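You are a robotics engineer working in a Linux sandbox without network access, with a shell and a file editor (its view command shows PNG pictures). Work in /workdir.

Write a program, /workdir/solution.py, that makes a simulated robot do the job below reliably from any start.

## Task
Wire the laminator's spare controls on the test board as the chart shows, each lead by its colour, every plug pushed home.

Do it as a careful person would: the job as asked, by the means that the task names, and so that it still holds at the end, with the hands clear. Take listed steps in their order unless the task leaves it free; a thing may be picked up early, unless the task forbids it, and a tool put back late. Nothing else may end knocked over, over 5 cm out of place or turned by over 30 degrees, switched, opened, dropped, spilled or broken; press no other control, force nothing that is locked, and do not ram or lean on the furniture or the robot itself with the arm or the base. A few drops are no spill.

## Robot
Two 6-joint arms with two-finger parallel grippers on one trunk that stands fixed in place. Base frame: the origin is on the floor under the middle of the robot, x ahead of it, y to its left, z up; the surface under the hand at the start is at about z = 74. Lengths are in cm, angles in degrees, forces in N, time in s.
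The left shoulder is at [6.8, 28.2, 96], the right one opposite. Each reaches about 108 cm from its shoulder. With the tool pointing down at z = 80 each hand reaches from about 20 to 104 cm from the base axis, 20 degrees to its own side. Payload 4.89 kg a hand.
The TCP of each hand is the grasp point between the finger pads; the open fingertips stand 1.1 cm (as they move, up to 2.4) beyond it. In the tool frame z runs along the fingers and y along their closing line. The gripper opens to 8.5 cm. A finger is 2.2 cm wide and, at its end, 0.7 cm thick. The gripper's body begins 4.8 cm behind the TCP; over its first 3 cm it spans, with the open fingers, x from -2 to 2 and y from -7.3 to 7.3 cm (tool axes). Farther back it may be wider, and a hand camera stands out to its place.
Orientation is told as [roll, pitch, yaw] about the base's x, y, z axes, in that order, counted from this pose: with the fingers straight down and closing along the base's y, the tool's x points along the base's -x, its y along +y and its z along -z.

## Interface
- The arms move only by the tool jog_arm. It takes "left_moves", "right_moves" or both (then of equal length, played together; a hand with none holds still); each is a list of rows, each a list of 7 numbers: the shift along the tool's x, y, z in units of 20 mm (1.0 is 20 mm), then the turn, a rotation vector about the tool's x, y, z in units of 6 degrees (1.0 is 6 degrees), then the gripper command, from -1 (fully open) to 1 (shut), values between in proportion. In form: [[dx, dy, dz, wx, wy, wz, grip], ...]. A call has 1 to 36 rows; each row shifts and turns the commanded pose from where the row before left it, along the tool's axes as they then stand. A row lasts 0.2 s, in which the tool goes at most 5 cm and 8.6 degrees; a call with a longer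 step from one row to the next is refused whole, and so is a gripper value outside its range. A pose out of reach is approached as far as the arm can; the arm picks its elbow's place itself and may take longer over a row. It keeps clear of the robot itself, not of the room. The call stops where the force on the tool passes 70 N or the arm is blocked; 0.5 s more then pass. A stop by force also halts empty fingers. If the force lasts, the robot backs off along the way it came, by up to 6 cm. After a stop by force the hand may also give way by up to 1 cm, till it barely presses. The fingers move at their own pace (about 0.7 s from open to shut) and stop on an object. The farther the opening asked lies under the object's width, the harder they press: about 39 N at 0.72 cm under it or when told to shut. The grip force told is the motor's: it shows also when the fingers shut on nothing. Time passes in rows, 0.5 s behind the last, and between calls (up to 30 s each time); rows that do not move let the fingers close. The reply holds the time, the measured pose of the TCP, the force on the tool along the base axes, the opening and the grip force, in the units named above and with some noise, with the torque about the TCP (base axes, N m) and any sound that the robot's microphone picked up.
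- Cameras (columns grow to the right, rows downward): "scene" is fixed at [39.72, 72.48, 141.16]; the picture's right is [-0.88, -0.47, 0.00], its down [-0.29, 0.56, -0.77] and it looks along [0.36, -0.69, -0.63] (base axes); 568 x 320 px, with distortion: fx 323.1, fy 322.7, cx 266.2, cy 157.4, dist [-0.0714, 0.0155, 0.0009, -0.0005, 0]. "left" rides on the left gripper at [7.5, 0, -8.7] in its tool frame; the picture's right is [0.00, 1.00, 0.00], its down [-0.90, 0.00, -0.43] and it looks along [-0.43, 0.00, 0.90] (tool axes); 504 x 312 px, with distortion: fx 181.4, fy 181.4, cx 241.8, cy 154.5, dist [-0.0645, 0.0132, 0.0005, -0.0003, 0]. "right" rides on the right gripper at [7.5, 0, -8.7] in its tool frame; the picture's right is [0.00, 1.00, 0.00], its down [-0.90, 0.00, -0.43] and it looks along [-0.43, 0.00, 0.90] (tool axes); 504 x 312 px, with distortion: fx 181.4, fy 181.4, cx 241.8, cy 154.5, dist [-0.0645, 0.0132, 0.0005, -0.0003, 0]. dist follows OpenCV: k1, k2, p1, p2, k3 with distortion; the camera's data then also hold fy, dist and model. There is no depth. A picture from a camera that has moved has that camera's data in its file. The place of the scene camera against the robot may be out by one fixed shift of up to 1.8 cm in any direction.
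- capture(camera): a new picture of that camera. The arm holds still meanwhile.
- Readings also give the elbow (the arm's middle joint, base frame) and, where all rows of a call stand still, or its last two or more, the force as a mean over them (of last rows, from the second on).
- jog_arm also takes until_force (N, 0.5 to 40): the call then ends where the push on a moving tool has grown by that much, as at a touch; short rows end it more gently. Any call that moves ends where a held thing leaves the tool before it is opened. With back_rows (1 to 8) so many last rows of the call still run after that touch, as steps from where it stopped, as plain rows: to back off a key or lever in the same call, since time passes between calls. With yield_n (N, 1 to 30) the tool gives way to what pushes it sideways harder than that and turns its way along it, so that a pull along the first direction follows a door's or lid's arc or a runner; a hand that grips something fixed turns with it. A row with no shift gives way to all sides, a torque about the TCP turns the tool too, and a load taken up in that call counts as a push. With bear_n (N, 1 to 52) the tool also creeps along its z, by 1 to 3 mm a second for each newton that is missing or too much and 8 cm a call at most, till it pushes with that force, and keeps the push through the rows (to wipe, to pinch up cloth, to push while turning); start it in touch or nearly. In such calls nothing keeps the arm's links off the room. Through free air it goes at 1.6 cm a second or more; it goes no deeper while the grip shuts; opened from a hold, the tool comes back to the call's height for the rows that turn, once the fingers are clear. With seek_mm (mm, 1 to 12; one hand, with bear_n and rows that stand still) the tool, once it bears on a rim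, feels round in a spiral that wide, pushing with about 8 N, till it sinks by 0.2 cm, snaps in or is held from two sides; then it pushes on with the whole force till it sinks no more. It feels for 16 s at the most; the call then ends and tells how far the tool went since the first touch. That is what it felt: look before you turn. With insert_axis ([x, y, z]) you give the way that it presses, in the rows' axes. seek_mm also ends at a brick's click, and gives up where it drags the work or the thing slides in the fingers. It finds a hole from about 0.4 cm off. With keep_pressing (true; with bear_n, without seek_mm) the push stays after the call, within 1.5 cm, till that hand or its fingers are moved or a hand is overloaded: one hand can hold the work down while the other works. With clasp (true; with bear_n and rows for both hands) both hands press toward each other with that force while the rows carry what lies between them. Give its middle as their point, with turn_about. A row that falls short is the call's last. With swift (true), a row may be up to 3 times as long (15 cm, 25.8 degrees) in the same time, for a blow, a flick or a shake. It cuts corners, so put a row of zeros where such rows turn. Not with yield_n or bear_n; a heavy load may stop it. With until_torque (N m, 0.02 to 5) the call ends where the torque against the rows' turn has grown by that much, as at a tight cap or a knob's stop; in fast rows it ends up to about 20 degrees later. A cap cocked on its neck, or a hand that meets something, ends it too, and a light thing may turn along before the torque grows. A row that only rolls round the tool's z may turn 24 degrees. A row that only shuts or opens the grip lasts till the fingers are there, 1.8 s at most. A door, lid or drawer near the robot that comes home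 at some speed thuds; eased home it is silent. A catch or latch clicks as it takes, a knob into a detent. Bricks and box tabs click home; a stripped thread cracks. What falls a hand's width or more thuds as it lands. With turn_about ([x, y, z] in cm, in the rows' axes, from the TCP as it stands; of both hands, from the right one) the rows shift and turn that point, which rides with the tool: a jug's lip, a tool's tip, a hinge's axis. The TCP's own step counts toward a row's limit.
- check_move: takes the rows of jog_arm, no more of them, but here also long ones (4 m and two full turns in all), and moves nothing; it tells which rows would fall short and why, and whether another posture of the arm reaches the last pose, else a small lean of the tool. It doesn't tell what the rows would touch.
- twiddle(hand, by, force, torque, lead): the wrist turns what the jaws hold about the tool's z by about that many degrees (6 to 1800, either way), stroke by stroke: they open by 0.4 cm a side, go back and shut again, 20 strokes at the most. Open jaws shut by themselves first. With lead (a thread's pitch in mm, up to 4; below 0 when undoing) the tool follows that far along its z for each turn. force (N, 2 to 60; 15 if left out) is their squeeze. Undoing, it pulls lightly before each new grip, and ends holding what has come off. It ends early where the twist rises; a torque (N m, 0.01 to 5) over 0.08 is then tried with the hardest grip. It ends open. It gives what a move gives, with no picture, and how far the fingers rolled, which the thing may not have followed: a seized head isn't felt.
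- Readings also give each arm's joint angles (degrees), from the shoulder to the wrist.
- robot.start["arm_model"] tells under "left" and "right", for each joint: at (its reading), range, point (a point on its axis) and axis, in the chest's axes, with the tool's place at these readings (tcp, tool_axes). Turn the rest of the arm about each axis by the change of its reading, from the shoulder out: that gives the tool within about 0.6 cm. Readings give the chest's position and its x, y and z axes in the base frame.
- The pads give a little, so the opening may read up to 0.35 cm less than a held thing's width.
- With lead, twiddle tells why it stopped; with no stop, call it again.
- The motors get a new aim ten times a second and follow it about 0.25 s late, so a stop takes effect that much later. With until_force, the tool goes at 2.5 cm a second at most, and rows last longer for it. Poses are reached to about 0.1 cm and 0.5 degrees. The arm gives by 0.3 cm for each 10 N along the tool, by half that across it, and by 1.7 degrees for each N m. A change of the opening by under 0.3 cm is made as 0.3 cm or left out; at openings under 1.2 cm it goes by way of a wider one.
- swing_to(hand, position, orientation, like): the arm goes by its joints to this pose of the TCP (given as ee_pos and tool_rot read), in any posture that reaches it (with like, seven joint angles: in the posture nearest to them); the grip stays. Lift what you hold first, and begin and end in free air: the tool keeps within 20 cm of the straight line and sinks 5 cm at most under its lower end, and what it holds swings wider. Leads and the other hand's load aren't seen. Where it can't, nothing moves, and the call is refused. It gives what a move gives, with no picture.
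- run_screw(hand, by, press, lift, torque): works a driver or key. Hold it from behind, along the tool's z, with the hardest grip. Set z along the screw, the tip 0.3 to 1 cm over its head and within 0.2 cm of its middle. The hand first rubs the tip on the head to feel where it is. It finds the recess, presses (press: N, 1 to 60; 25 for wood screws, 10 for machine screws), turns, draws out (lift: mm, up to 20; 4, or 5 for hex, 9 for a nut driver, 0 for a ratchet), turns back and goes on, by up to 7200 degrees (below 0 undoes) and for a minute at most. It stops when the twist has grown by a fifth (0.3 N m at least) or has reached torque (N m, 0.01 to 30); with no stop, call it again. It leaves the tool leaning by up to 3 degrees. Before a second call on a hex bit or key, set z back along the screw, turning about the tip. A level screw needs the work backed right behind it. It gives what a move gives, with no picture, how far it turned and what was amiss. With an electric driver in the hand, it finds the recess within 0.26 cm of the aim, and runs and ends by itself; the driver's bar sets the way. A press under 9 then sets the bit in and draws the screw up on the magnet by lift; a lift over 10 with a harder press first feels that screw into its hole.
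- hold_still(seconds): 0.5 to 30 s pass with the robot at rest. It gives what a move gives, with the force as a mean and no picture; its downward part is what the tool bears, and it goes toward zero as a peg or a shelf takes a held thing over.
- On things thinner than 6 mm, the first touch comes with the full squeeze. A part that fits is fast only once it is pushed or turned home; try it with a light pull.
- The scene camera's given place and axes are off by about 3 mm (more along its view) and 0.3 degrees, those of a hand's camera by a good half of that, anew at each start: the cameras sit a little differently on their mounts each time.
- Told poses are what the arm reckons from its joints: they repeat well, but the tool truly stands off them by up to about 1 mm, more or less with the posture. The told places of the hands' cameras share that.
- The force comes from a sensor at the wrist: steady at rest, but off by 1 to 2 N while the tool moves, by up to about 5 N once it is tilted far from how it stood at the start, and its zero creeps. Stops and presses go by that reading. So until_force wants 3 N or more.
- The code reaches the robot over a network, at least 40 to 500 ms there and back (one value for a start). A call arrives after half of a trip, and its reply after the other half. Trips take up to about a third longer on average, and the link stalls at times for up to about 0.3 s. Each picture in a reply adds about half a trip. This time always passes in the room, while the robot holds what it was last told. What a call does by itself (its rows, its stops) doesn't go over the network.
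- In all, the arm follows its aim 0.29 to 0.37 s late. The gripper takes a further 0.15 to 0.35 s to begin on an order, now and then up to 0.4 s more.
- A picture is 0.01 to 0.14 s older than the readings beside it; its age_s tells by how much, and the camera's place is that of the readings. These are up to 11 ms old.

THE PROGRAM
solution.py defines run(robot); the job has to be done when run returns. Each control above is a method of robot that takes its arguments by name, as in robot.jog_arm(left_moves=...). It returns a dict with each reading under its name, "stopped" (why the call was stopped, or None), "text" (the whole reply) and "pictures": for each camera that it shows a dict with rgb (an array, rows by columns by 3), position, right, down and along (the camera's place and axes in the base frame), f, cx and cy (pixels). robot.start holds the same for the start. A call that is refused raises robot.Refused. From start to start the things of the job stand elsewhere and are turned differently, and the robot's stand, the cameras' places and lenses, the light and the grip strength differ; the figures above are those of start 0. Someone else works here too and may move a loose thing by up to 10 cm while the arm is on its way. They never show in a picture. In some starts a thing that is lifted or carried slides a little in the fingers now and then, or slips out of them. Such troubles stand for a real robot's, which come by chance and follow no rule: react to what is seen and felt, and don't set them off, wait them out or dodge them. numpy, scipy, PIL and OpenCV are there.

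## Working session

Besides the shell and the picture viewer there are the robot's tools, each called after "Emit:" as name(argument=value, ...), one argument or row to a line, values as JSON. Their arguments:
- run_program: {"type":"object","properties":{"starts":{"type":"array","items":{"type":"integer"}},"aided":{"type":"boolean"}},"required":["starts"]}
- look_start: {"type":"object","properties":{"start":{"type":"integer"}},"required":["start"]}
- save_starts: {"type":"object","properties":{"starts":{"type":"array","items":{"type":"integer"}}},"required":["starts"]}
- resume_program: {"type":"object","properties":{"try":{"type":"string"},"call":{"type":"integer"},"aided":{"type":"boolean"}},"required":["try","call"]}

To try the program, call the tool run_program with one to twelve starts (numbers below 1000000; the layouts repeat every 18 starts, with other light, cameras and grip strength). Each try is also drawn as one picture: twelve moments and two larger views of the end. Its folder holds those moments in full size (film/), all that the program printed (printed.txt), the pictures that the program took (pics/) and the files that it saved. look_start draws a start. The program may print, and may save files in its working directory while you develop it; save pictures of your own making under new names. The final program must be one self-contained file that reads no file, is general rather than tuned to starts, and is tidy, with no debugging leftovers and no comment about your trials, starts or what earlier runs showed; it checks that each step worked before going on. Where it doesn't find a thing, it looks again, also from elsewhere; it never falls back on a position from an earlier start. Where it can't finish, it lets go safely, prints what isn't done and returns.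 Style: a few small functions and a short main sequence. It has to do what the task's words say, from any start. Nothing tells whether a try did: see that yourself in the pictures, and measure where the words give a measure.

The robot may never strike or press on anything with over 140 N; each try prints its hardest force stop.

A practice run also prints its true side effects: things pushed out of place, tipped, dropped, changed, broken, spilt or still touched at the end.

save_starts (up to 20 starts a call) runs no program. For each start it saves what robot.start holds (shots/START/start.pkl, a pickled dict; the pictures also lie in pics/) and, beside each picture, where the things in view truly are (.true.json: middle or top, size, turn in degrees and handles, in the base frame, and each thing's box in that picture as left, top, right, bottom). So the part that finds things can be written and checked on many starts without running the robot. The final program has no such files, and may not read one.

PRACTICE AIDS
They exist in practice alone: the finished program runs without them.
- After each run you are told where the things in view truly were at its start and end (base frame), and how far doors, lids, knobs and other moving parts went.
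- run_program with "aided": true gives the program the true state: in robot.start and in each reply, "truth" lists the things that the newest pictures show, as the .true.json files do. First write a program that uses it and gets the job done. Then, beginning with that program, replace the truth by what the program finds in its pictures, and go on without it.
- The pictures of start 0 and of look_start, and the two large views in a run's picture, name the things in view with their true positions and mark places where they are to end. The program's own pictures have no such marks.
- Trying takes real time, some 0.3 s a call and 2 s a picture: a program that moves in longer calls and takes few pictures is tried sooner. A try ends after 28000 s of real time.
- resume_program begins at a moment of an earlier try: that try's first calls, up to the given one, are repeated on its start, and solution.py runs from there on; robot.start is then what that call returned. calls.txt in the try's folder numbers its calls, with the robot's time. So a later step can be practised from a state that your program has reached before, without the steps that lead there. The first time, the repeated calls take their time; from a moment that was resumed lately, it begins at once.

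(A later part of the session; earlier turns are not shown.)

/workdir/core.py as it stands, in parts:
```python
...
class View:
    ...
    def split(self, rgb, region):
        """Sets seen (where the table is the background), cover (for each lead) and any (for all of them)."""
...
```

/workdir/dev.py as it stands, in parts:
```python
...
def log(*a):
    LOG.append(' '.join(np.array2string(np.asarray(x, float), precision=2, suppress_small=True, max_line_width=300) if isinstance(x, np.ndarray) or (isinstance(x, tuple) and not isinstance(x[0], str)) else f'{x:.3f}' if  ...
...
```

Emit:
run_program(
  starts=[0,1,2,5,10,12],
)

```text
start 0: the program ran to its end; ended at 1893 s after 1297 calls; force stops 0; side effects: none; picture: runs/007_start0/film.png
truly, at the start (base frame, cm): blue lead middle [69.6, 33.0, 74.3]; blue plug middle [80.1, 30.6, 74.7], turned -118.0 degrees; blue plug middle [77.5, 25.7, 74.7], turned -118.0 degrees; purple lead middle [64.0, 43.4, 74.3]; purple plug middle [74.6, 43.5, 74.7], turned -104.0 degrees; purple plug middle [73.2, 38.0, 74.7], turned -104.0 degrees; red lead middle [67.4, 5.9, 74.3]; red plug middle [77.6, 8.2, 74.7], turned -93.0 degrees; red plug middle [77.3, 2.6, 74.7], turned -93.0 degrees; orange lead middle [71.5, 13.1, 74.3]; orange plug middle [81.1, 17.3, 74.7], turned -82.0 degrees; orange plug middle [81.9, 11.7, 74.7], turned -82.0 degrees; white lead middle [64.6, -9.2, 74.4]; white plug middle [74.7, -11.4, 74.7], turned -116.0 degrees; white plug middle [72.5, -16.5, 74.7], turned -120.0 degrees; yellow lead middle [65.6, -4.0, 74.4]
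truly, at the end (base frame, cm): blue lead middle [75.8, 38.7, 76.0]; blue plug middle [85.9, 41.7, 78.0], turned -90.0 degrees; blue plug middle [85.9, 35.3, 78.0], turned -90.0 degrees; purple lead middle [77.2, 25.1, 76.4]; purple plug middle [85.8, 19.3, 78.0], turned -90.0 degrees; purple plug middle [85.8, 30.5, 78.0], turned -90.0 degrees; red lead middle [77.1, 18.8, 76.2]; red plug middle [85.6, 25.7, 78.0], turned -89.0 degrees; red plug middle [85.6, 13.0, 78.0], turned 88.0 degrees; orange lead middle [74.1, 0.4, 75.1]; orange plug middle [80.1, 10.8, 74.7], turned -51.0 degrees; orange plug middle [85.6, -3.0, 78.0], turned -90.0 degrees; white lead middle [67.3, -13.1, 74.3]; white plug middle [77.9, -11.2, 74.8], turned -93.0 degrees; white plug middle [76.1, -19.7, 74.7], turned -116.0 degrees; yellow lead middle [76.5, -14.8, 77.8]
Not done: no orange plug in power unit B.
Not done: no white plug in power unit C.
Not done: no white plug in relay line.
Not done: no green plug in heater probe.
Not done: no green plug in thermostat probe.
fails 13 probes 89 grasps 43

start 1: the program ran to its end; ended at 1247 s after 701 calls; force stops 0; side effects: none; picture: runs/007_start1/film.png
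truly, at the start (base frame, cm): blue lead middle [70.4, 29.6, 74.3]; blue plug middle [81.0, 33.0, 74.7], turned -97.0 degrees; blue plug middle [80.3, 27.4, 74.7], turned -97.0 degrees; purple lead middle [61.9, 33.4, 74.3]; purple plug middle [70.8, 39.4, 74.7], turned -71.0 degrees; purple plug middle [72.6, 34.1, 74.7], turned -71.0 degrees; red lead middle [68.6, 7.0, 74.3]; red plug middle [78.6, 10.3, 74.7], turned -87.0 degrees; red plug middle [78.9, 4.7, 74.7], turned -87.0 degrees; orange lead middle [71.7, 15.8, 74.3]; orange plug middle [81.4, 19.5, 74.7], turned -84.0 degrees; orange plug middle [82.0, 14.0, 74.7], turned -84.0 degrees; white lead middle [72.5, -9.8, 74.3]; white plug middle [82.5, -13.5, 74.7], turned -124.0 degrees; white plug middle [79.1, -17.9, 74.7], turned -126.0 degrees; yellow lead middle [70.4, -0.3, 74.6]
truly, at the end (base frame, cm): blue lead middle [76.1, 36.5, 76.0]; blue plug middle [85.7, 41.7, 78.0], turned -90.0 degrees; blue plug middle [85.9, 35.3, 78.0], turned -90.0 degrees; purple lead middle [76.0, 25.0, 75.9]; purple plug middle [85.9, 30.5, 78.0], turned -90.0 degrees; purple plug middle [85.9, 19.3, 78.0], turned -90.0 degrees; red lead middle [76.0, 19.6, 76.1]; red plug middle [85.6, 25.7, 78.0], turned -90.0 degrees; red plug middle [85.6, 13.0, 78.0], turned -90.0 degrees; orange lead middle [76.0, 2.5, 76.0]; orange plug middle [85.6, 8.1, 78.0], turned -90.0 degrees; orange plug middle [85.6, -3.0, 78.0], turned -90.0 degrees; white lead middle [74.5, -6.0, 76.3]; white plug middle [85.6, 3.3, 78.0], turned -89.0 degrees; white plug middle [79.2, -18.5, 75.2], turned -114.0 degrees; yellow lead middle [77.5, -15.1, 76.6]
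Not done: no white plug in relay line.
fails 4 probes 36 grasps 19

start 2: the program ran to its end; ended at 3117 s after 2051 calls; force stops 2, the hardest at 271 N; side effects: none; picture: runs/007_start2/film.png
truly, at the start (base frame, cm): blue lead middle [65.2, 34.8, 74.5]; blue plug middle [75.3, 31.1, 74.7], turned -121.0 degrees; blue plug middle [72.3, 26.7, 74.7], turned -126.0 degrees; purple lead middle [71.9, 39.0, 74.3]; purple plug middle [82.3, 41.7, 74.7], turned -91.0 degrees; purple plug middle [82.2, 36.1, 74.7], turned -92.0 degrees; red lead middle [66.5, 7.7, 74.3]; red plug middle [76.7, 10.1, 74.7], turned -93.0 degrees; red plug middle [76.5, 4.5, 74.7], turned -93.0 degrees; orange lead middle [67.0, 16.8, 74.3]; orange plug middle [76.4, 21.4, 74.7], turned -79.0 degrees; orange plug middle [77.5, 15.9, 74.7], turned -79.0 degrees; white lead middle [62.9, -9.0, 74.3]; white plug middle [72.6, -4.0, 74.7], turned -77.0 degrees; white plug middle [73.3, -10.9, 74.7], turned -84.0 degrees; yellow lead middle [70.5, -3.6, 74.3]
truly, at the end (base frame, cm): blue lead middle [74.5, 39.7, 75.1]; blue plug middle [85.9, 41.7, 78.0], turned -90.0 degrees; blue plug middle [82.9, 33.1, 74.7], turned -102.0 degrees; purple lead middle [80.6, 29.2, 76.2]; purple plug middle [85.8, 30.5, 78.0], turned -90.0 degrees; purple plug middle [85.8, 19.3, 78.0], turned -90.0 degrees; red lead middle [75.2, 23.5, 75.2]; red plug middle [77.9, 13.2, 74.7], turned -140.0 degrees; red plug middle [85.6, 25.6, 78.0], turned -88.0 degrees; orange lead middle [82.9, -11.7, 77.6]; orange plug middle [85.6, -3.1, 78.0], turned -87.0 degrees; orange plug middle [74.1, -8.9, 75.2], turned -47.0 degrees; white lead middle [77.8, -8.5, 77.8]; white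 plug middle [85.6, -19.0, 78.0], turned 90.0 degrees; white plug middle [85.6, 3.3, 78.0], turned -90.0 degrees; yellow lead middle [76.8, -16.3, 76.5]
Not done: no blue plug in counter feeler.
Not done: no orange plug in power unit B.
Not done: no red plug in power unit A.
Not done: no green plug in thermostat probe.
fails 17 probes 272 grasps 38

start 5: the program ran to its end; ended at 2232 s after 1554 calls; force stops 0; side effects: none; picture: runs/007_start5/film.png
truly, at the start (base frame, cm): blue lead middle [67.9, 28.0, 74.3]; blue plug middle [77.8, 32.0, 74.7], turned -81.0 degrees; blue plug middle [78.6, 27.3, 74.7], turned -82.0 degrees; purple lead middle [70.0, 41.5, 74.3]; purple plug middle [79.9, 45.6, 74.7], turned -82.0 degrees; purple plug middle [80.6, 40.1, 74.7], turned -82.0 degrees; red lead middle [69.9, 5.7, 74.3]; red plug middle [79.8, 9.2, 74.7], turned -86.0 degrees; red plug middle [80.2, 3.6, 74.7], turned -86.0 degrees; orange lead middle [72.1, 21.1, 74.3]; orange plug middle [82.6, 19.8, 74.7], turned -112.0 degrees; orange plug middle [80.3, 14.6, 74.7], turned -112.0 degrees; white lead middle [71.4, -17.0, 74.3]; white plug middle [81.1, -12.1, 74.7], turned -75.0 degrees; white plug middle [81.7, -17.7, 74.7], turned -80.0 degrees; yellow lead middle [64.2, -2.3, 74.3]
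truly, at the end (base frame, cm): blue lead middle [75.7, 38.7, 76.2]; blue plug middle [85.9, 41.7, 78.0], turned -90.0 degrees; blue plug middle [85.8, 35.3, 78.0], turned -89.0 degrees; purple lead middle [83.3, 30.3, 77.9]; purple plug middle [85.8, 30.5, 78.0], turned -90.0 degrees; purple plug middle [85.8, 19.4, 78.0], turned -91.0 degrees; red lead middle [77.5, 19.6, 76.1]; red plug middle [85.6, 13.0, 78.0], turned -90.0 degrees; red plug middle [85.6, 25.7, 78.0], turned -90.0 degrees; orange lead middle [75.7, -2.4, 75.4]; orange plug middle [85.6, -3.0, 78.0], turned -91.0 degrees; orange plug middle [77.3, 8.1, 74.7], turned -12.0 degrees; white lead middle [77.5, -7.8, 76.0]; white plug middle [85.6, 3.3, 78.0], turned -89.0 degrees; white plug middle [85.6, -19.0, 78.0], turned -90.0 degrees; yellow lead middle [76.4, -15.8, 75.9]
Not done: no orange plug in power unit B.
Not done: no black plug in relay load.
Not done: no black plug in heater power.
fails 9 probes 193 grasps 30

start 10: the program ran to its end; ended at 1203 s after 629 calls; force stops 0; side effects: none; picture: runs/007_start10/film.png
truly, at the start (base frame, cm): blue lead middle [70.0, 31.5, 74.3]; blue plug middle [80.6, 33.0, 74.7], turned -97.0 degrees; blue plug middle [79.9, 27.5, 74.7], turned -97.0 degrees; purple lead middle [61.4, 38.0, 74.2]; purple plug middle [71.0, 42.8, 74.7], turned -78.0 degrees; purple plug middle [72.1, 37.4, 74.7], turned -78.0 degrees; red lead middle [66.5, 4.8, 74.6]; red plug middle [74.6, 9.9, 74.8], turned 132.0 degrees; red plug middle [76.6, 5.8, 74.7], turned 90.0 degrees; orange lead middle [68.3, 15.5, 74.3]; orange plug middle [77.8, 19.9, 74.7], turned -81.0 degrees; orange plug middle [78.7, 14.3, 74.7], turned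 -81.0 degrees; white lead middle [59.8, -17.8, 74.1]; white plug middle [68.2, -11.5, 74.7], turned -69.0 degrees; white plug middle [70.3, -16.7, 74.7], turned -69.0 degrees; yellow lead middle [69.9, -3.6, 74.3]
truly, at the end (base frame, cm): blue lead middle [75.8, 38.7, 75.9]; blue plug middle [85.9, 41.7, 78.0], turned -90.0 degrees; blue plug middle [85.9, 35.3, 78.0], turned -90.0 degrees; purple lead middle [77.2, 24.9, 76.1]; purple plug middle [85.8, 19.3, 78.0], turned -90.0 degrees; purple plug middle [85.9, 30.5, 78.0], turned -90.0 degrees; red lead middle [76.9, 19.0, 76.5]; red plug middle [85.6, 25.7, 78.0], turned 90.0 degrees; red plug middle [85.5, 12.9, 78.0], turned 90.0 degrees; orange lead middle [77.3, 2.2, 76.1]; orange plug middle [85.6, -3.0, 78.0], turned -90.0 degrees; orange plug middle [85.6, 8.1, 78.0], turned -89.0 degrees; white lead middle [77.6, -8.8, 76.8]; white plug middle [85.6, 3.3, 78.0], turned -87.0 degrees; white plug middle [85.4, -19.0, 77.9], turned -88.0 degrees; yellow lead middle [76.5, -15.7, 75.9]
Not done: no black plug in relay load.
Not done: no black plug in heater power.
fails 8 probes 20 grasps 22

start 12: the program ran to its end; ended at 2353 s after 1480 calls; force stops 0; side effects: none; picture: runs/007_start12/film.png
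truly, at the start (base frame, cm): blue lead middle [72.4, 35.3, 74.3]; blue plug middle [82.4, 31.3, 74.7], turned -127.0 degrees; blue plug middle [79.0, 26.8, 74.7], turned -127.0 degrees; purple lead middle [63.4, 38.9, 74.3]; purple plug middle [74.0, 40.4, 74.7], turned -98.0 degrees; purple plug middle [73.3, 35.0, 74.7], turned -96.0 degrees; red lead middle [70.1, 8.2, 74.6]; red plug middle [80.5, 9.7, 74.7], turned -94.0 degrees; red plug middle [79.9, 4.2, 74.7], turned -100.0 degrees; orange lead middle [69.9, 11.5, 74.3]; orange plug middle [77.3, 18.7, 74.7], turned -61.0 degrees; orange plug middle [80.2, 14.0, 74.7], turned -62.0 degrees; white lead middle [64.9, -18.9, 74.3]; white plug middle [73.6, -12.9, 74.7], turned -71.0 degrees; white plug middle [75.4, -18.1, 74.7], turned -71.0 degrees; yellow lead middle [69.9, 1.6, 74.5]
truly, at the end (base frame, cm): blue lead middle [76.4, 38.3, 76.1]; blue plug middle [85.9, 35.3, 78.0], turned -90.0 degrees; blue plug middle [85.9, 41.7, 78.0], turned -90.0 degrees; purple lead middle [77.7, 25.5, 76.3]; purple plug middle [85.8, 19.3, 78.0], turned -91.0 degrees; purple plug middle [85.8, 30.5, 78.0], turned -89.0 degrees; red lead middle [76.7, 19.0, 76.9]; red plug middle [85.6, 13.0, 78.0], turned -90.0 degrees; red plug middle [85.6, 25.7, 78.0], turned -90.0 degrees; orange lead middle [69.6, 2.0, 74.7]; orange plug middle [78.3, -5.0, 75.0], turned -115.0 degrees; orange plug middle [78.7, 8.0, 74.9], turned -75.0 degrees; white lead middle [77.9, -8.3, 76.8]; white plug middle [85.6, -19.0, 78.0], turned 90.0 degrees; white plug middle [85.6, 3.3, 78.0], turned -89.0 degrees; yellow lead middle [76.4, -16.1, 76.2]
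Not done: no orange plug in thermostat power.
Not done: no orange plug in power unit B.
fails 11 probes 192 grasps 27
```

```bash
cd /workdir; for s in 0 1 2 5 10 12; do grep -h '^board' runs/007_start$s/log.txt; done; grep -v 'pic \|cand' runs/007_start1/log.txt | cut -c1-170 | head -150
```

```text
board [86.97  0.96 -0.02 -0.04  0.   -0.16  0.44  0.08 -0.01] 27 0.023
board [86.98  1.05  0.13  0.15  0.08 -0.02  0.14  0.01  0.15] 19 0.020
board [86.87  0.92 -0.26 -0.06  0.07 -0.22  0.14 -0.   -0.2 ] 27 0.038
board [87.03  1.03 -0.14  0.04 -0.06 -0.29  0.11 -0.09  0.07] 16 0.028
board [86.98  0.96  0.01 -0.03 -0.12  0.12  0.04 -0.03 -0.12] 26 0.018
board [86.93  0.97  0.13  0.05  0.14 -0.29  0.11  0.07  0.05] 20 0.019
board [86.93  0.89  0.04 -0.04 -0.07  0.19  0.02  0.1   0.05] 19 0.022
board [86.98  1.   -0.06  0.04 -0.06 -0.12  0.08  0.05  0.05] 17 0.030
board [86.98  0.96 -0.26  0.2  -0.04  0.16  0.13 -0.06  0.29] 27 0.026
board [86.93  0.98  0.05  0.12  0.13 -0.69  0.16 -0.02  0.05] 16 0.015
board [86.97  0.9   0.05 -0.08  0.11  0.42  0.12 -0.03  0.03] 27 0.021
board [87.04  1.03 -0.02  0.18 -0.02 -0.63 -0.02  0.19 -0.01] 20 0.024
board [86.87  0.92 -0.26 -0.06  0.07 -0.22  0.14 -0.   -0.2 ] 27 0.038
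purple ['counter stop', 'drive stop'] 17.300
  crowd [0. 0.] [1.15 0.  ]
  plug [70.57 39.34 74.74 18.34  0.22] [0. 0.]
  down [ 0.01 -0.05  0.01]
  shut [ 0.01 -0.05  0.04] 1.400
  landing ('counter stop', np.float64(23.520560870034934)) 0.245
    stop stopped in row 10 (left hand): the force on the tool changed by as much as was asked; the commanded pose now lies on the row's line, as far along as the tool got
  probe 0 0 [ 0.99 -0.09 -0.05] False
    stop stopped in row 16 (left hand): the force on the tool changed by as much as was asked; the commanded pose now lies on the row's line, as far along as the tool got
  push 28 [ 1.79 -0.08 -0.19] True 1.400
purple ['drive stop'] 79.800
  crowd [0.56 0.  ]
  plug [ 74.52  20.7   74.82 -34.9    0.06] [0.74 0.34]
  down [-0.    0.1  -0.04]
  shut [-0.01  0.1  -0.05] 1.400
    stop stopped in row 9 (left hand): the force on the tool changed by as much as was asked; the commanded pose now lies on the row's line, as far along as the tool got 
  probe 0 0 [ 0.76 -0.05 -0.03] False
    stop stopped in row 16 (left hand): the force on the tool changed by as much as was asked; the commanded pose now lies on the row's line, as far along as the tool got
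  push 28 [ 1.66 -0.05 -0.13] True 1.400
blue ['feeler signal', 'counter feeler'] 117.300
  crowd [0.   0.15] [0. 0.]
  plug [80.08 27.48 74.85 -7.64  0.63] [0. 0.]
  down [ 0.03 -0.06 -0.04]
  shut [ 0.03 -0.06 -0.03] 1.400
  landing ('counter feeler', np.float64(45.32051016300608)) 0.000
    stop stopped in row 10 (left hand): the force on the tool changed by as much as was asked; the commanded pose now lies on the row's line, as far along as the tool got
  probe 0 0 [ 0.8  -0.07 -0.02] False
    stop stopped in row 17 (left hand): the force on the tool changed by as much as was asked; the commanded pose now lies on the row's line, as far along as the tool got
  push 28 [ 1.8  -0.09 -0.14] True 1.400
blue ['feeler signal'] 178.800
  crowd [0. 0.]
  plug [74.68 46.71 74.79 35.65  0.21] [0. 0.]
  down [ 0.04  0.07 -0.05]
  shut [ 0.    0.08 -0.07] 1.400
  probe 0 0 [ 1.18 -0.11  0.01] True
orange ['power unit B', 'thermostat power'] 216.200
  crowd [0.   0.19] [0.   2.14]
  plug [81.87 13.95 74.91  5.58  1.1 ] [0. 0.]
  down [ 0.04 -0.02  0.05]
  shut [ 0.02 -0.02  0.06] 1.400
  landing ('thermostat power', np.float64(6.920915819236971)) 1.085
    stop stopped in row 6 (left hand): the force on the tool changed by as much as was asked; the commanded pose now lies on the row's line, as far along as the tool got 
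  probe 0 0 [-0.05 -0.05 -0.03] False
    stop stopped in row 7 (left hand): the force on the tool changed by as much as was asked; the commanded pose now lies on the row's line, as far along as the tool got 
  probe 0.300 90 [0.57 0.04 0.28] False
    stop stopped in row 18 (left hand): the force on the tool changed by as much as was asked; the commanded pose now lies on the row's line, as far along as the tool got
  push 28 [1.5  0.01 0.18] True 1.400
orange ['power unit B'] 283.200
  crowd [0.7  0.11]
  plug [74.06  8.47 74.75 39.24  0.34] [0.72 0.57]
  down [-0.05  0.03 -0.05]
  shut [-0.06 -0.06 -0.02] 1.350
    stop stopped in row 7 (left hand): the force on the tool changed by as much as was asked; the commanded pose now lies on the row's line, as far along as the tool got 
  probe 0 0 [ 0.47 -0.    0.03] False
    stop stopped in row 14 (left hand): the force on the tool changed by as much as was asked; the commanded pose now lies on the row's line, as far along as the tool got
  push 28 [ 1.05 -0.01 -0.03] True 1.400
red ['counter power', 'power unit A'] 321.200
  crowd [0.   0.06] [0.   0.85]
  plug [78.58 10.42 74.72  0.85  0.23] [0. 0.]
  down [ 0.05 -0.04  0.01]
  shut [ 0.05 -0.04  0.02] 1.400
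  landing ('counter power', np.float64(15.7206115770638)) 0.000
    stop stopped in row 7 (left hand): the force on the tool changed by as much as was asked; the commanded pose now lies on the row's line, as far along as the tool got 
  probe 0 0 [ 0.55 -0.08 -0.03] False
    stop stopped in row 17 (left hand): the force on the tool changed by as much as was asked; the commanded pose now lies on the row's line, as far along as the tool got
  push 28 [ 1.35 -0.07 -0.22] True 1.400
red ['power unit A'] 381.800
  crowd [0. 0.]
  plug [ 76.29  15.15  74.75 -40.6    0.11] [0. 0.]
  down [ 0.   -0.03  0.01]
  shut [ 0.   -0.04  0.03] 1.350
    stop stopped in row 8 (left hand): the force on the tool changed by as much as was asked; the commanded pose now lies on the row's line, as far along as the tool got 
  probe 0 0 [0.43 0.01 0.05] False
    stop stopped in row 14 (left hand): the force on the tool changed by as much as was asked; the commanded pose now lies on the row's line, as far along as the tool got
  push 28 [ 1.02 -0.   -0.06] True 1.350
check drive stop 0.046
check counter stop 0.045
check feeler signal 0.050
check counter feeler 0.039
check thermostat power 0.063
check power unit B 0.045
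check counter power 0.054
check power unit A 0.038
board [87.03  1.03 -0.14  0.04 -0.06 -0.29  0.11 -0.09  0.07] 16 0.028
yellow ['thermostat switch', 'relay coil'] 453.600
  crowd [0.   2.05] [0. 0.]
  plug [79.84  1.3  74.87 18.27  1.28] [0. 0.]
  down [ 0.02 -0.03 -0.11]
  shut [ 0.02 -0.02 -0.1 ] 1.400
  landing ('thermostat switch', np.float64(-18.770047959338328)) 0.075
    stop stopped in row 9 (right hand): the force on the tool changed by as much as was asked; the commanded pose now lies on the row's line, as far along as the tool got
  probe 0 0 [ 0.68 -0.05 -0.07] False
    stop stopped in row 15 (right hand): the force on the tool changed by as much as was asked; the commanded pose now lies on the row's line, as far along as the tool go
  push 28 [ 1.39 -0.04 -0.  ] True 1.400
yellow ['relay coil'] 520.400
  crowd [0.52 0.  ]
  plug [  73.35  -15.56   74.9  -106.76   -0.06] [0.64 0.34]
  down [0.03 0.02 0.09]
  shut [0.03 0.02 0.1 ] 1.350
    stop stopped in row 5 (right hand): the force on the tool changed by as much as was asked; the commanded pose now lies on the row's line, as far along as the tool got
  probe 0 0 [-0.19  0.07 -0.1 ] False
    stop stopped in row 10 (right hand): the force on the tool changed by as much as was asked; the commanded pose now lies on the row's line, as far along as the tool go
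  probe 0.300 90 [ 0.79 -0.01  0.26] False
    stop stopped in row 19 (right hand): the force on the tool changed by as much as was asked; the commanded pose now lies on the row's line, as far along as the tool go
  push 28 [ 2.01 -0.02  0.18] True 1.350
white ['power unit C', 'relay line'] 566.300
  crowd [0. 0.] [0.01 1.44]
  plug [ 82.56 -13.39  74.83 -33.59  -0.15] [0. 0.]
  down [0.06 0.05 0.03]
  shut [0.02 0.15 0.04] 1.400
  landing ('power unit C', np.float64(-6.570079593322456)) 0.000
    stop stopped in row 6 (right hand): the force on the tool changed by as much as was asked; the commanded pose now lies on the row's line, as far along as the tool got
  FAILED power unit C
white ['power unit C', 'relay line'] 603.600
  crowd [0.   0.24] [0.   1.83]
  plug [ 77.98 -12.81  74.91  -1.37   0.16] [0.   0.11]
  down [-0.08  0.01  0.05]
  shut [-0.06  0.07  0.15] 1.350
  landing ('power unit C', np.float64(-6.570079593322456)) 0.000
    stop stopped in row 2 (right hand): the force on the tool changed by as much as was asked; the commanded pose now lies on the row's line, as far along as the tool got
  FAILED power unit C
    stop stopped in row 9 (right hand): the force on the tool changed by as much as was asked; the commanded pose now lies on the row's line, as far along as the tool got
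white ['power unit C', 'relay line'] 638.700
  crowd [0.   1.72] [0.   0.94]
  plug [ 78.56 -12.57  74.77  -0.3    0.01] [0.  1.3]
    stop stopped in row 10 (right hand): the force on the tool changed by as much as was asked; the commanded pose now lies on the row's line, as far along as the tool go
  down [0.06 0.1  0.13]
  shut [0.09 0.11 0.18] 1.350
  landing ('power unit C', np.float64(-6.570079593322456)) 0.000
    stop stopped in row 7 (right hand): the force on the tool changed by as much as was asked; the commanded pose now lies on the row's line, as far along as the tool got
  probe 0 0 [ 0.52 -0.08  0.02] False
    stop stopped in row 13 (right hand): the force on the tool changed by as much as was asked; the commanded pose now lies on the row's line, as far along as the tool go
  push 28 [ 0.9  -0.09 -0.08] True 1.350
white ['relay line'] 699.300
  crowd [0.27 0.03]
white ['relay line'] 713.200
  crowd [0.61 0.03]
white ['relay line'] 729.000
  crowd [0.8  0.04]
  plug [ 75.96 -14.62  75.82 -52.53  -1.87] [0.29 0.  ]
  down [-0.04  0.01  0.06]
  shut [-0.04  0.01  0.07] 1.350
    stop stopped in row 5 (right hand): the force on the tool changed by as much as was asked; the commanded pose now lies on the row's line, as far along as the tool got
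  probe 0 0 [-0.34 -0.01 -0.04] False
    stop stopped in row 5 (right hand): the force on the tool changed by as much as was asked; the commanded pose now lies on the row's line, as far along as the tool got
  probe 0.300 90 [-0.32  0.04  0.2 ] False
    stop stopped in row 5 (right hand): the force on the tool changed by as much as was asked; the commanded pose now lies on the row's line, as far along as the tool got
  probe 0.300 270 [-0.27  0.04 -0.29] False
  probe 0.300 30 [0.76 0.28 0.29] False
```

View /workdir/runs/007_start2/film.png

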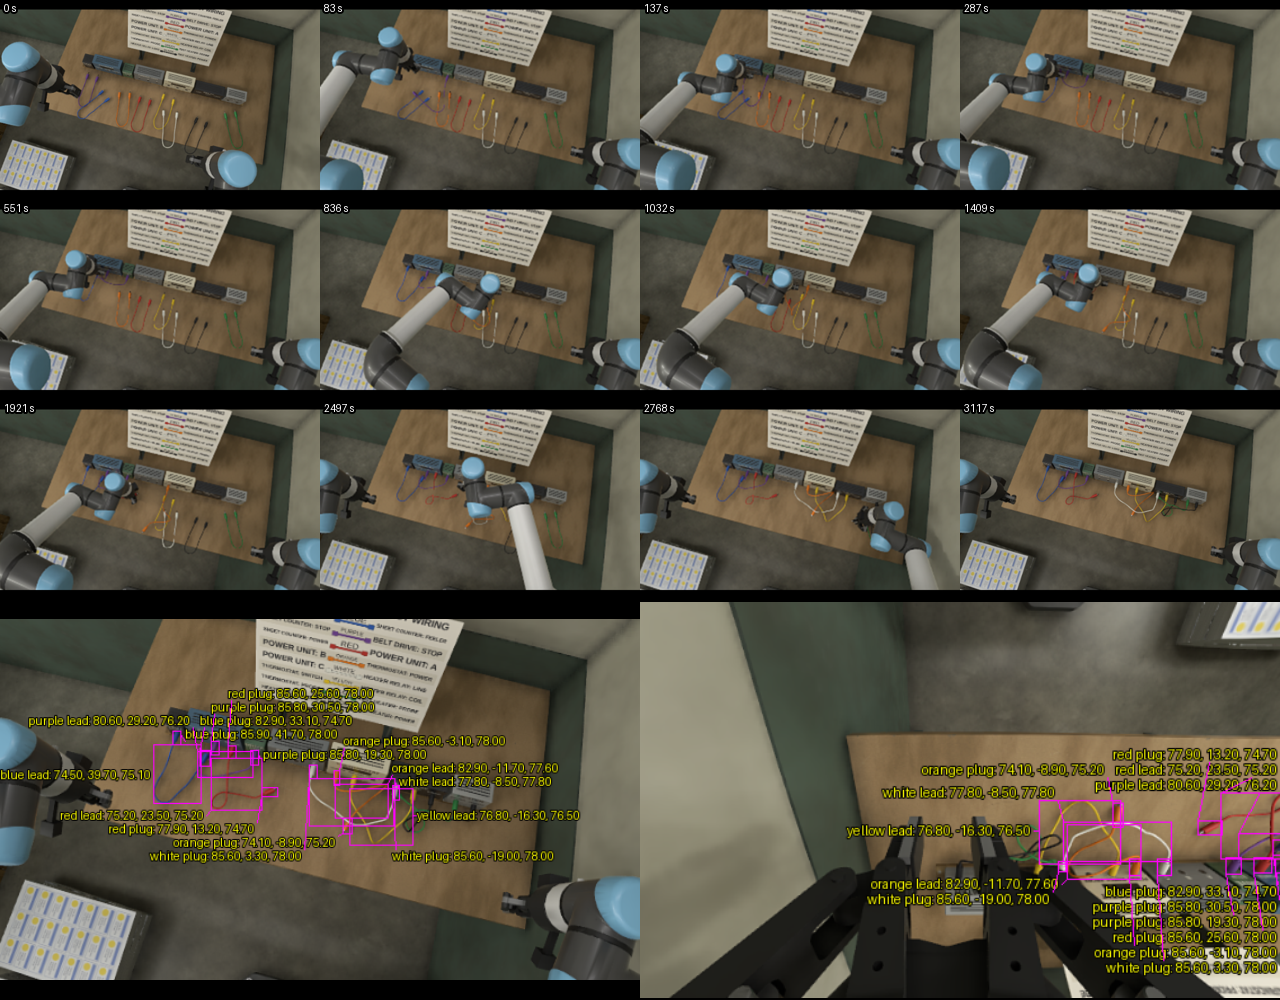

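```bash
cd /workdir; cat > tmp/brief.py <<'E'
import sys,re
for run in sys.argv[1:]:
    print('=====',run)
    line='';probes=[];pic=0
    def flush():
        global line,probes
        if probes: line+=' P%d '%len(probes)+(' '.join(probes) if len(probes)<4 else probes[0]+' .. '+probes[-1]); probes=[]
    for l in open(f'/workdir/runs/{run}/log.txt'):
        l=re.sub(r'\s+',' ',l.rstrip('\n')[:400]) if l.startswith(' ') else l.rstrip('\n')
        l=l.replace('[ ','[').replace(' ]',']')
        if l.startswith(' pic'): pic=int(l.split()[1]); continue
        if l.startswith((' cand','check','board',' down',' landing')): continue
        if l.startswith(' stop'):
            if 'changed by as much' not in l: flush(); line+=' STOP<'+l[6:150]+'>'
            elif not probes: line+=' s'
            continue
        if l.startswith(' probe'): probes.append(l[7:].replace(' False','').replace('0.300','.3').replace('0.580','.6')); continue
        if l.startswith(' push'):
            flush(); line+=' push'+l.split()[1]+':'+l.split('[')[1].split()[0]+('!' if 'True' in l else ''); continue
        flush()
        if not l.startswith(' '):
            print(line); line=l.split()[0]+str(l.count("'")//2)+' t'+l.split()[-1].split('.')[0]+f' #{pic+1}'
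        elif l.startswith(' shut'): line+=' dz'+l.split(']')[0].split()[-1]+' w'+l.split()[-1][:4]
        elif l.startswith(' crowd'): continue
        else: line+=l.replace('FAILED','FAIL')
    flush(); print(line)
E
python tmp/brief.py 007_start2 007_start10
```

```text
===== 007_start2

purple2 t17 #4 plug [81.94 36.16 74.8 -0.98 0.] [0. 0.] dz-0.03 w1.40 s P1 0 0 [0.89 -0.02 0.02] push28:1.74!
purple1 t79 #10 plug [73.48 34.23 75.02 59.98 -1.] [1.32 0.38] s dz0.9 w0.00
purple1 t103 #16 plug [73.67 34.63 75. 60.38 -0.47] [0.14 0.] dz0.04 w1.40 s P2 0 0 [-0.13 -0.02 -0.04] .3 90 [0.71 -0.06 0.19] push28:1.67!
blue2 t147 #22 plug [75.26 31.32 74.76 -30.84 0.03] [0. 0.8] dz0.04 w1.40 s P1 0 0 [0.88 -0.07 -0.01] push28:2.01!
blue1 t207 #28 plug [74.91 30.84 74.74 -48.82 0.33] [0. 1.63] dz-0.01 w1.40 s P1 0 0 [0.97 -0.04 -0.03] push28:1.74 s push40:2.08 s P1 .3 90 [0.84 0.07 0.23] push28:1.69 s push40:1.8 P1 .3 270 [1.44 -0.09 -0.33] push28:1.76 s push40:1.79 P1 .3 30 [1.46 0.23 0.22] push28:1.64 s push40:1.72 P1 .3 210 [1.4 -0.31 -0.14] push28:1.94 s push40:1.98 P1 .3 150 [1.33 -0.32 0.15] push28:1.99 s push40:2. P1 .3 330 [1.43 0.18 -0.16] push28:1.74 s push40:1.82 P1 .6 0 [1.46 0.63 -0.01] push28:1.67 s push40:1.81 P1 .6 30 [1.45 0.47 0.24] push28:1.71 s push40:1.82 P1 .6 60 [1.34 0.27 0.49] push28:1.75 s push40:1.84 P1 .6 90 [1.32 0.01 0.57] push28:1.74 s push40:1.81 P1 .6 120 [1.33 -0.33 0.52] push28:1.76 s push40:1.81 P1 .6 150 [1.43 -0.54 0.26] push28:1.76 s push40:1.8 P1 .6 180 [1.37 -0.49 -0.05] push28:1.73 s push40:1.81 P1 .6 210 [1.36 -0.49 -0.3] push28:1.79 s push40:1.83 P1 .6 240 [1.33 -0.3 -0.49] push28:1.81 s push40:1.86 P1 .6 270 [1.4 -0.01 -0.6] push28:1.82 s push40:1.87 P1 .6 300 [1.35 0.21 -0.48] push28:1.97 s push40:2.03 P1 .6 330 [1.41 0.5 -0.22] push28:2.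 s push40:2.02 FAIL counter feeler s
blue1 t494 #34 plug [78.24 32.59 74.75 -43.55 0.05] [0. 0.] dz0.09 w1.36 STOP<stopped in row 7 (left hand): the held thing left the tool; the commanded pose is now the measured one [81.5 35.48 83.14] 0.000> FAIL counter feeler
blue1 t523 #40 plug [83.6 34.73 74.87 -7.96 3.53] [0.07 5.3] dz0.3 w1.40 s P10 0 0 [0.15 -0. 0.] .. .6 60 [0.75 0.18 0.52] push28:1.89 s push40:1.97 FAIL counter feeler
blue1 t615 #46 plug [83.33 34.22 74.97 -0.29 0.08] [0.01 4.37] STOP<stopped in row 1 (left hand): the force on the tool passed its limit at 271 N (the readings are from after the stop); the commanded pose is now > dz1. w0.28
blue1 t638 #52 plug [82.92 33.79 74.89 -6.75 0.09] [0.62 3.41] dz0.87 w0.28
blue1 t661 #58 plug [83.08 33.69 74.86 -8.68 0.04] [0.74 2.8] dz0.87 w0.28
blue1 t685 #64 plug [82.85 33.33 74.93 -10.68 0.04] [0.77 3.22] dz0.82 w0.31
orange2 t709 #70 plug [77.42 15.87 74.8 11.02 0.42] [0. 0.] dz0.02 w1.40 s P19 0 0 [0.24 0.02 -0.] .. .6 330 [-0.09 0.44 -0.31] FAIL thermostat power s
orange2 t865 #76 plug [73.52 8.09 74.74 43.09 0.41] [0.04 0.41] dz-0.03 w1.40 s P1 0 0 [0.45 0.05 0.02] push28:1.15!
orange1 t924 #82 plug [73.19 7.3 74.84 91.6 -0.17] [0. 1.22] dz-0.01 w1.36 s P19 0 0 [0.23 -0.03 0.06] .. .6 330 [-0.12 0.48 -0.26] FAIL power unit B s
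orange1 t1059 #88 plug [78.44 8.61 75.1 46.43 -0.05] [1.54 2.66] s dz0.72 w0.00
orange1 t1083 #94 plug [78.74 8.72 75.08 46.48 -0.09] [1.63 2.19] s dz0.74 w0.00
orange1 t1107 #100 plug [78.7 8.88 75.04 51.93 -0.52] [1.51 2.53] s dz0.81 w0.00
orange1 t1131 #106 plug [78.79 8.86 75.07 50.8 -0.32] [1.45 2.39] s dz0.53 w1.27 s P1 0 0 [-0.16 -0.06 0.09] FAIL power unit B
orange1 t1169 #112 plug [83. 6.68 74.76 38.25 0.19] [0. 0.] dz-0.01 w1.40 s P19 0 0 [0.32 -0. 0.04] .. .6 330 [0. 0.47 -0.27] FAIL power unit B s
red2 t1303 #118 plug [77.59 4.24 74.75 -1.71 -0.15] [0. 0.] dz-0.04 w1.40 s P1 0 0 [0.41 -0.04 0.] push28:1.34!
red1 t1363 #124 plug [74.95 17.93 74.75 -103.43 0.3] [0. 0.] dz-0.05 w1.36 s P19 0 0 [0.21 0.04 0.] .. .6 330 [-0.13 0.47 -0.29] FAIL power unit A
red1 t1498 #130 plug [77.86 13.15 74.78 -55.65 0.17] [0. 0.] dz0.05 w1.40 s P19 0 0 [0.24 0.04 -0.01] .. .6 330 [-0.08 0.47 -0.34] FAIL power unit A
red1 t1633 #136 plug [77.9 13.18 74.75 -52.77 0.11] [0. 0.] dz-0.02 w1.40 s P19 0 0 [0.27 0.01 -0.01] .. .6 330 [-0.06 0.5 -0.26] FAIL power unit A
red1 t1767 #142 plug [77.91 13.22 74.77 -51.29 0.43] [0. 0.] dz-0.01 w1.40 s P19 0 0 [0.25 0.01 0.05] .. .6 330 [-0.08 0.48 -0.29] FAIL power unit A
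red1 t1901 #148 plug [78.13 13.47 74.74 -49.84 -0.02] [0. 0.] dz-0.05 w1.36 s P19 0 0 [0.29 0.03 0.03] .. .6 330 [-0.04 0.51 -0.3] FAIL power unit A
red1 t2037 #154 plug [78.06 13.36 74.79 -49.79 0.07] [0. 0.] dz-0.04 w1.36 s P19 0 0 [0.27 -0. 0.07] .. .6 330 [-0.09 0.5 -0.25] FAIL power unit A
red1 t2172 #160 plug [78.2 13.39 74.71 -49.06 0.08] [0. 0.] dz-0.04 w1.36 s P19 0 0 [0.28 -0.01 -0.03] .. .6 330 [-0.08 0.46 -0.29] FAIL power unit A
yellow2 t2334 #175 plug [79.77 -7.51 74.83 -0.63 0.07] [0. 0.] dz0.02 w1.40 s P1 0 0 [0.76 0.02 -0.03] push28:1.98!
yellow1 t2398 #181 plug [74.44 -14.62 74.81 -51.75 0.18] [0. 0.] dz-0.03 w1.40 s P1 0 0 [0.84 0.05 0.06] push28:1.47!
white2 t2435 #187 plug [74.35 -10.89 74.86 -20.11 0.11] [0. 0.38] dz-0.03 w1.40 s P1 0 0 [0.36 0.03 0.02] push28:1.46!
white1 t2495 #193 plug [76.34 -4.79 74.86 18.79 0.1] [0. 0.4] dz-0.04 w1.40 s P1 0 0 [0.44 0.03 -0.04] push28:1.38!
black2 t2533 #199 plug [72.23 -26.87 74.69 -11.28 -0.44] [0. 0.] dz-0.03 w1.40 s P19 0 0 [0.29 0.08 -0.] .. .6 330 [-0.03 0.5 -0.35] FAIL heater power
black2 t2689 #205 plug [75.93 -29.48 74.65 26.67 -0.24] [0. 0.] dz-0.07 w1.40 s P1 0 0 [0.52 0.09 -0.02] push28:1.01!
black1 t2748 #211 plug [75.36 -31.25 74.82 96.71 -1.25] [0. 0.] dz-0.02 w1.40 s P19 0 0 [0.26 0.08 0.09] .. .6 330 [-0.05 0.56 -0.29] FAIL relay load
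black1 t2884 #217 plug [78.06 -27.79 74.68 50.87 -0.31] [0. 0.] dz-0.07 w1.36 s P2 0 0 [0.3 0.07 0.04] .3 90 [0.4 0.06 0.13] push28:0.58 s push40:1.47!
green2 t2932 #223 plug [79.24 -36.06 74.72 30.49 0.27] [0. 1.28] s dz1.04 w0.00
green2 t2956 #229 STOP<stopped in row 5 (right hand): the arm was blocked (forearm on something outside); the commanded pose is now the measured one [77.13 -43.27 90.2> plug [79.48 -35.3 74.76 30.41 0.04] [0.02 0.] dz-0.08 w1.40 s P1 0 0 [0.9 0.07 -0.01] push28:1.74!
green1 t3017 #235 plug [79.89 -39.11 74.84 -32.22 -0.26] [0. 0.22] dz-0.05 w1.40 STOP<stopped in row 14 (right hand): the force on the tool passed its limit at 85 N (the readings are from after the stop); the commanded pose is now> FAIL thermostat probe
green1 t3049 #241 STOP<stopped in row 3 (right hand): the arm was blocked (forearm on something outside); the commanded pose is now the measured one [79.12 -43.69 91.5>
green1 t3054 #244 STOP<stopped in row 3 (right hand): the arm was blocked (forearm on something outside); the commanded pose is now the measured one [77.83 -42.69 91.8>
green1 t3068 #250
green1 t3074 #253
green1 t3087 #259
===== 007_start10

purple2 t19 #4 plug [71.94 37.47 74.72 11.56 0.32] [0. 0.] dz0.04 w1.41 s P1 0 0 [0.96 -0.15 0.04] push28:1.7!
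purple1 t90 #10 plug [75.35 24. 74.82 -103.55 0.] [0. 0.21] dz-0.05 w1.41 s P2 0 0 [-0.11 -0.04 0.01] .3 90 [0.49 -0.14 0.14] push28:1.51!
blue2 t141 #16 plug [80.48 33.14 74.72 -7.26 0.37] [0. 0.] dz0.07 w1.41 s P1 0 0 [0.78 -0.15 -0.03] push28:1.73!
blue1 t209 #22 plug [73.62 30.26 74.75 -53.93 0.02] [0. 0.] dz-0.06 w1.41 s P1 0 0 [0.81 -0.15 0.03] push28:1.62!
orange2 t255 #28 plug [78.74 14.41 74.71 9.3 0.11] [0. 0.] dz-0.01 w1.41 s P1 0 0 [0.36 -0.1 -0.02] push28:1.18!
orange1 t323 #34 plug [76.09 0.4 74.87 -74.49 -0.55] [0. 0.86] dz0.07 w1.41 s P6 0 0 [-0.04 -0.04 -0.09] .. .3 150 [0.45 -0.1 0.21] push28:1.16!
red2 t398 #40 plug [74.74 9.86 74.76 40.16 0.74] [0. 0.] dz-0.07 w1.41 s P1 0 0 [0.47 -0.12 -0.11] push28:1.03!
red1 t464 #46 plug [71.36 14.41 74.71 -87.82 0.02] [0. 0.] dz0.05 w1.41 P1 0 0 [0.67 -0.13 0.02] True
yellow2 t544 #64 plug [79.47 -7.58 74.71 -7.42 0.35] [0. 0.] dz-0.04 w1.41 s P1 0 0 [0.95 0.05 -0.02] push28:1.97!
yellow1 t615 #70 plug [74.18 -12.06 74.8 33.86 -0.01] [0. 0.] dz-0.12 w1.36 s P1 0 0 [0.82 0.02 0.05] push28:1.48!
white2 t657 #76 plug [68.24 -11.51 74.82 21.61 -0.19] [0. 0.] dz-0.01 w1.41 s P1 0 0 [0.42 0. -0.01] push28:1.55!
white1 t725 #82 plug [74.57 -7.5 74.84 -49.27 0.08] [0. 0.] dz0. w1.36 s P1 0 0 [0.51 0.07 0.01] push28:1.06!
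black2 t768 #88 plug [80.82 -15.96 74.64 -15.25 -0.29] [0. 0.93] s dz0.25 w1.36 s FAIL relay load
black2 t807 #94 STOP<stopped in row 3 (right hand): the arm was blocked (forearm on something outside); the commanded pose is now the measured one [78.84 -43.75 91.5> plug [77.79 -15.77 74.68 -0.87 0.26] [0. 1.46] dz-0.07 w1.41 s FAIL relay load
black2 t845 #100 STOP<stopped in row 3 (right hand): the arm was blocked (forearm on something outside); the commanded pose is now the measured one [78.81 -43.72 91.5> plug [77.9 -15.86 74.69 -0.29 0.06] [0. 3.71] dz-0.01 w1.41 s FAIL relay load
black2 t882 #106 STOP<stopped in row 3 (right hand): the arm was blocked (forearm on something outside); the commanded pose is now the measured one [78.86 -43.73 91.5> plug [78. -16.04 74.68 -0.13 0.24] [0. 3.72] dz-0.02 w1.41 s FAIL relay load
black2 t920 #112 STOP<stopped in row 3 (right hand): the arm was blocked (forearm on something outside); the commanded pose is now the measured one [78.84 -43.79 91.5> plug [77.93 -16.05 74.66 -0.07 0.12] [0. 3.41] dz0.04 w1.41 s FAIL relay load
black2 t958 #118 STOP<stopped in row 3 (right hand): the arm was blocked (forearm on something outside); the commanded pose is now the measured one [78.81 -43.74 91.5> plug [77.95 -16.09 74.67 -0.03 0.11] [0. 3.23] dz-0.01 w1.41 s FAIL relay load
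black2 t995 #124 STOP<stopped in row 3 (right hand): the arm was blocked (forearm on something outside); the commanded pose is now the measured one [78.8 -43.74 91.54> plug [77.96 -16.3 74.67 -0.05 0.38] [0. 2.93] dz0.04 w1.41 s FAIL relay load
black2 t1033 #130 STOP<stopped in row 3 (right hand): the arm was blocked (forearm on something outside); the commanded pose is now the measured one [78.81 -43.65 91.5> plug [77.95 -16.25 74.65 -0.22 -0.05] [0. 3.48] dz-0.06 w1.41 s FAIL relay load
green2 t1070 #136 plug [73.87 -26.49 74.77 -7.49 0.26] [0. 0.] dz-0.03 w1.41 s P1 0 0 [0.79 0.05 -0.01] push28:1.94!
green1 t1136 #142 plug [77.13 -26.5 74.74 74.19 0.25] [0. 0.] dz-0.12 w1.36 s P1 0 0 [1.12 0.01 0.01] push28:1.49!
```

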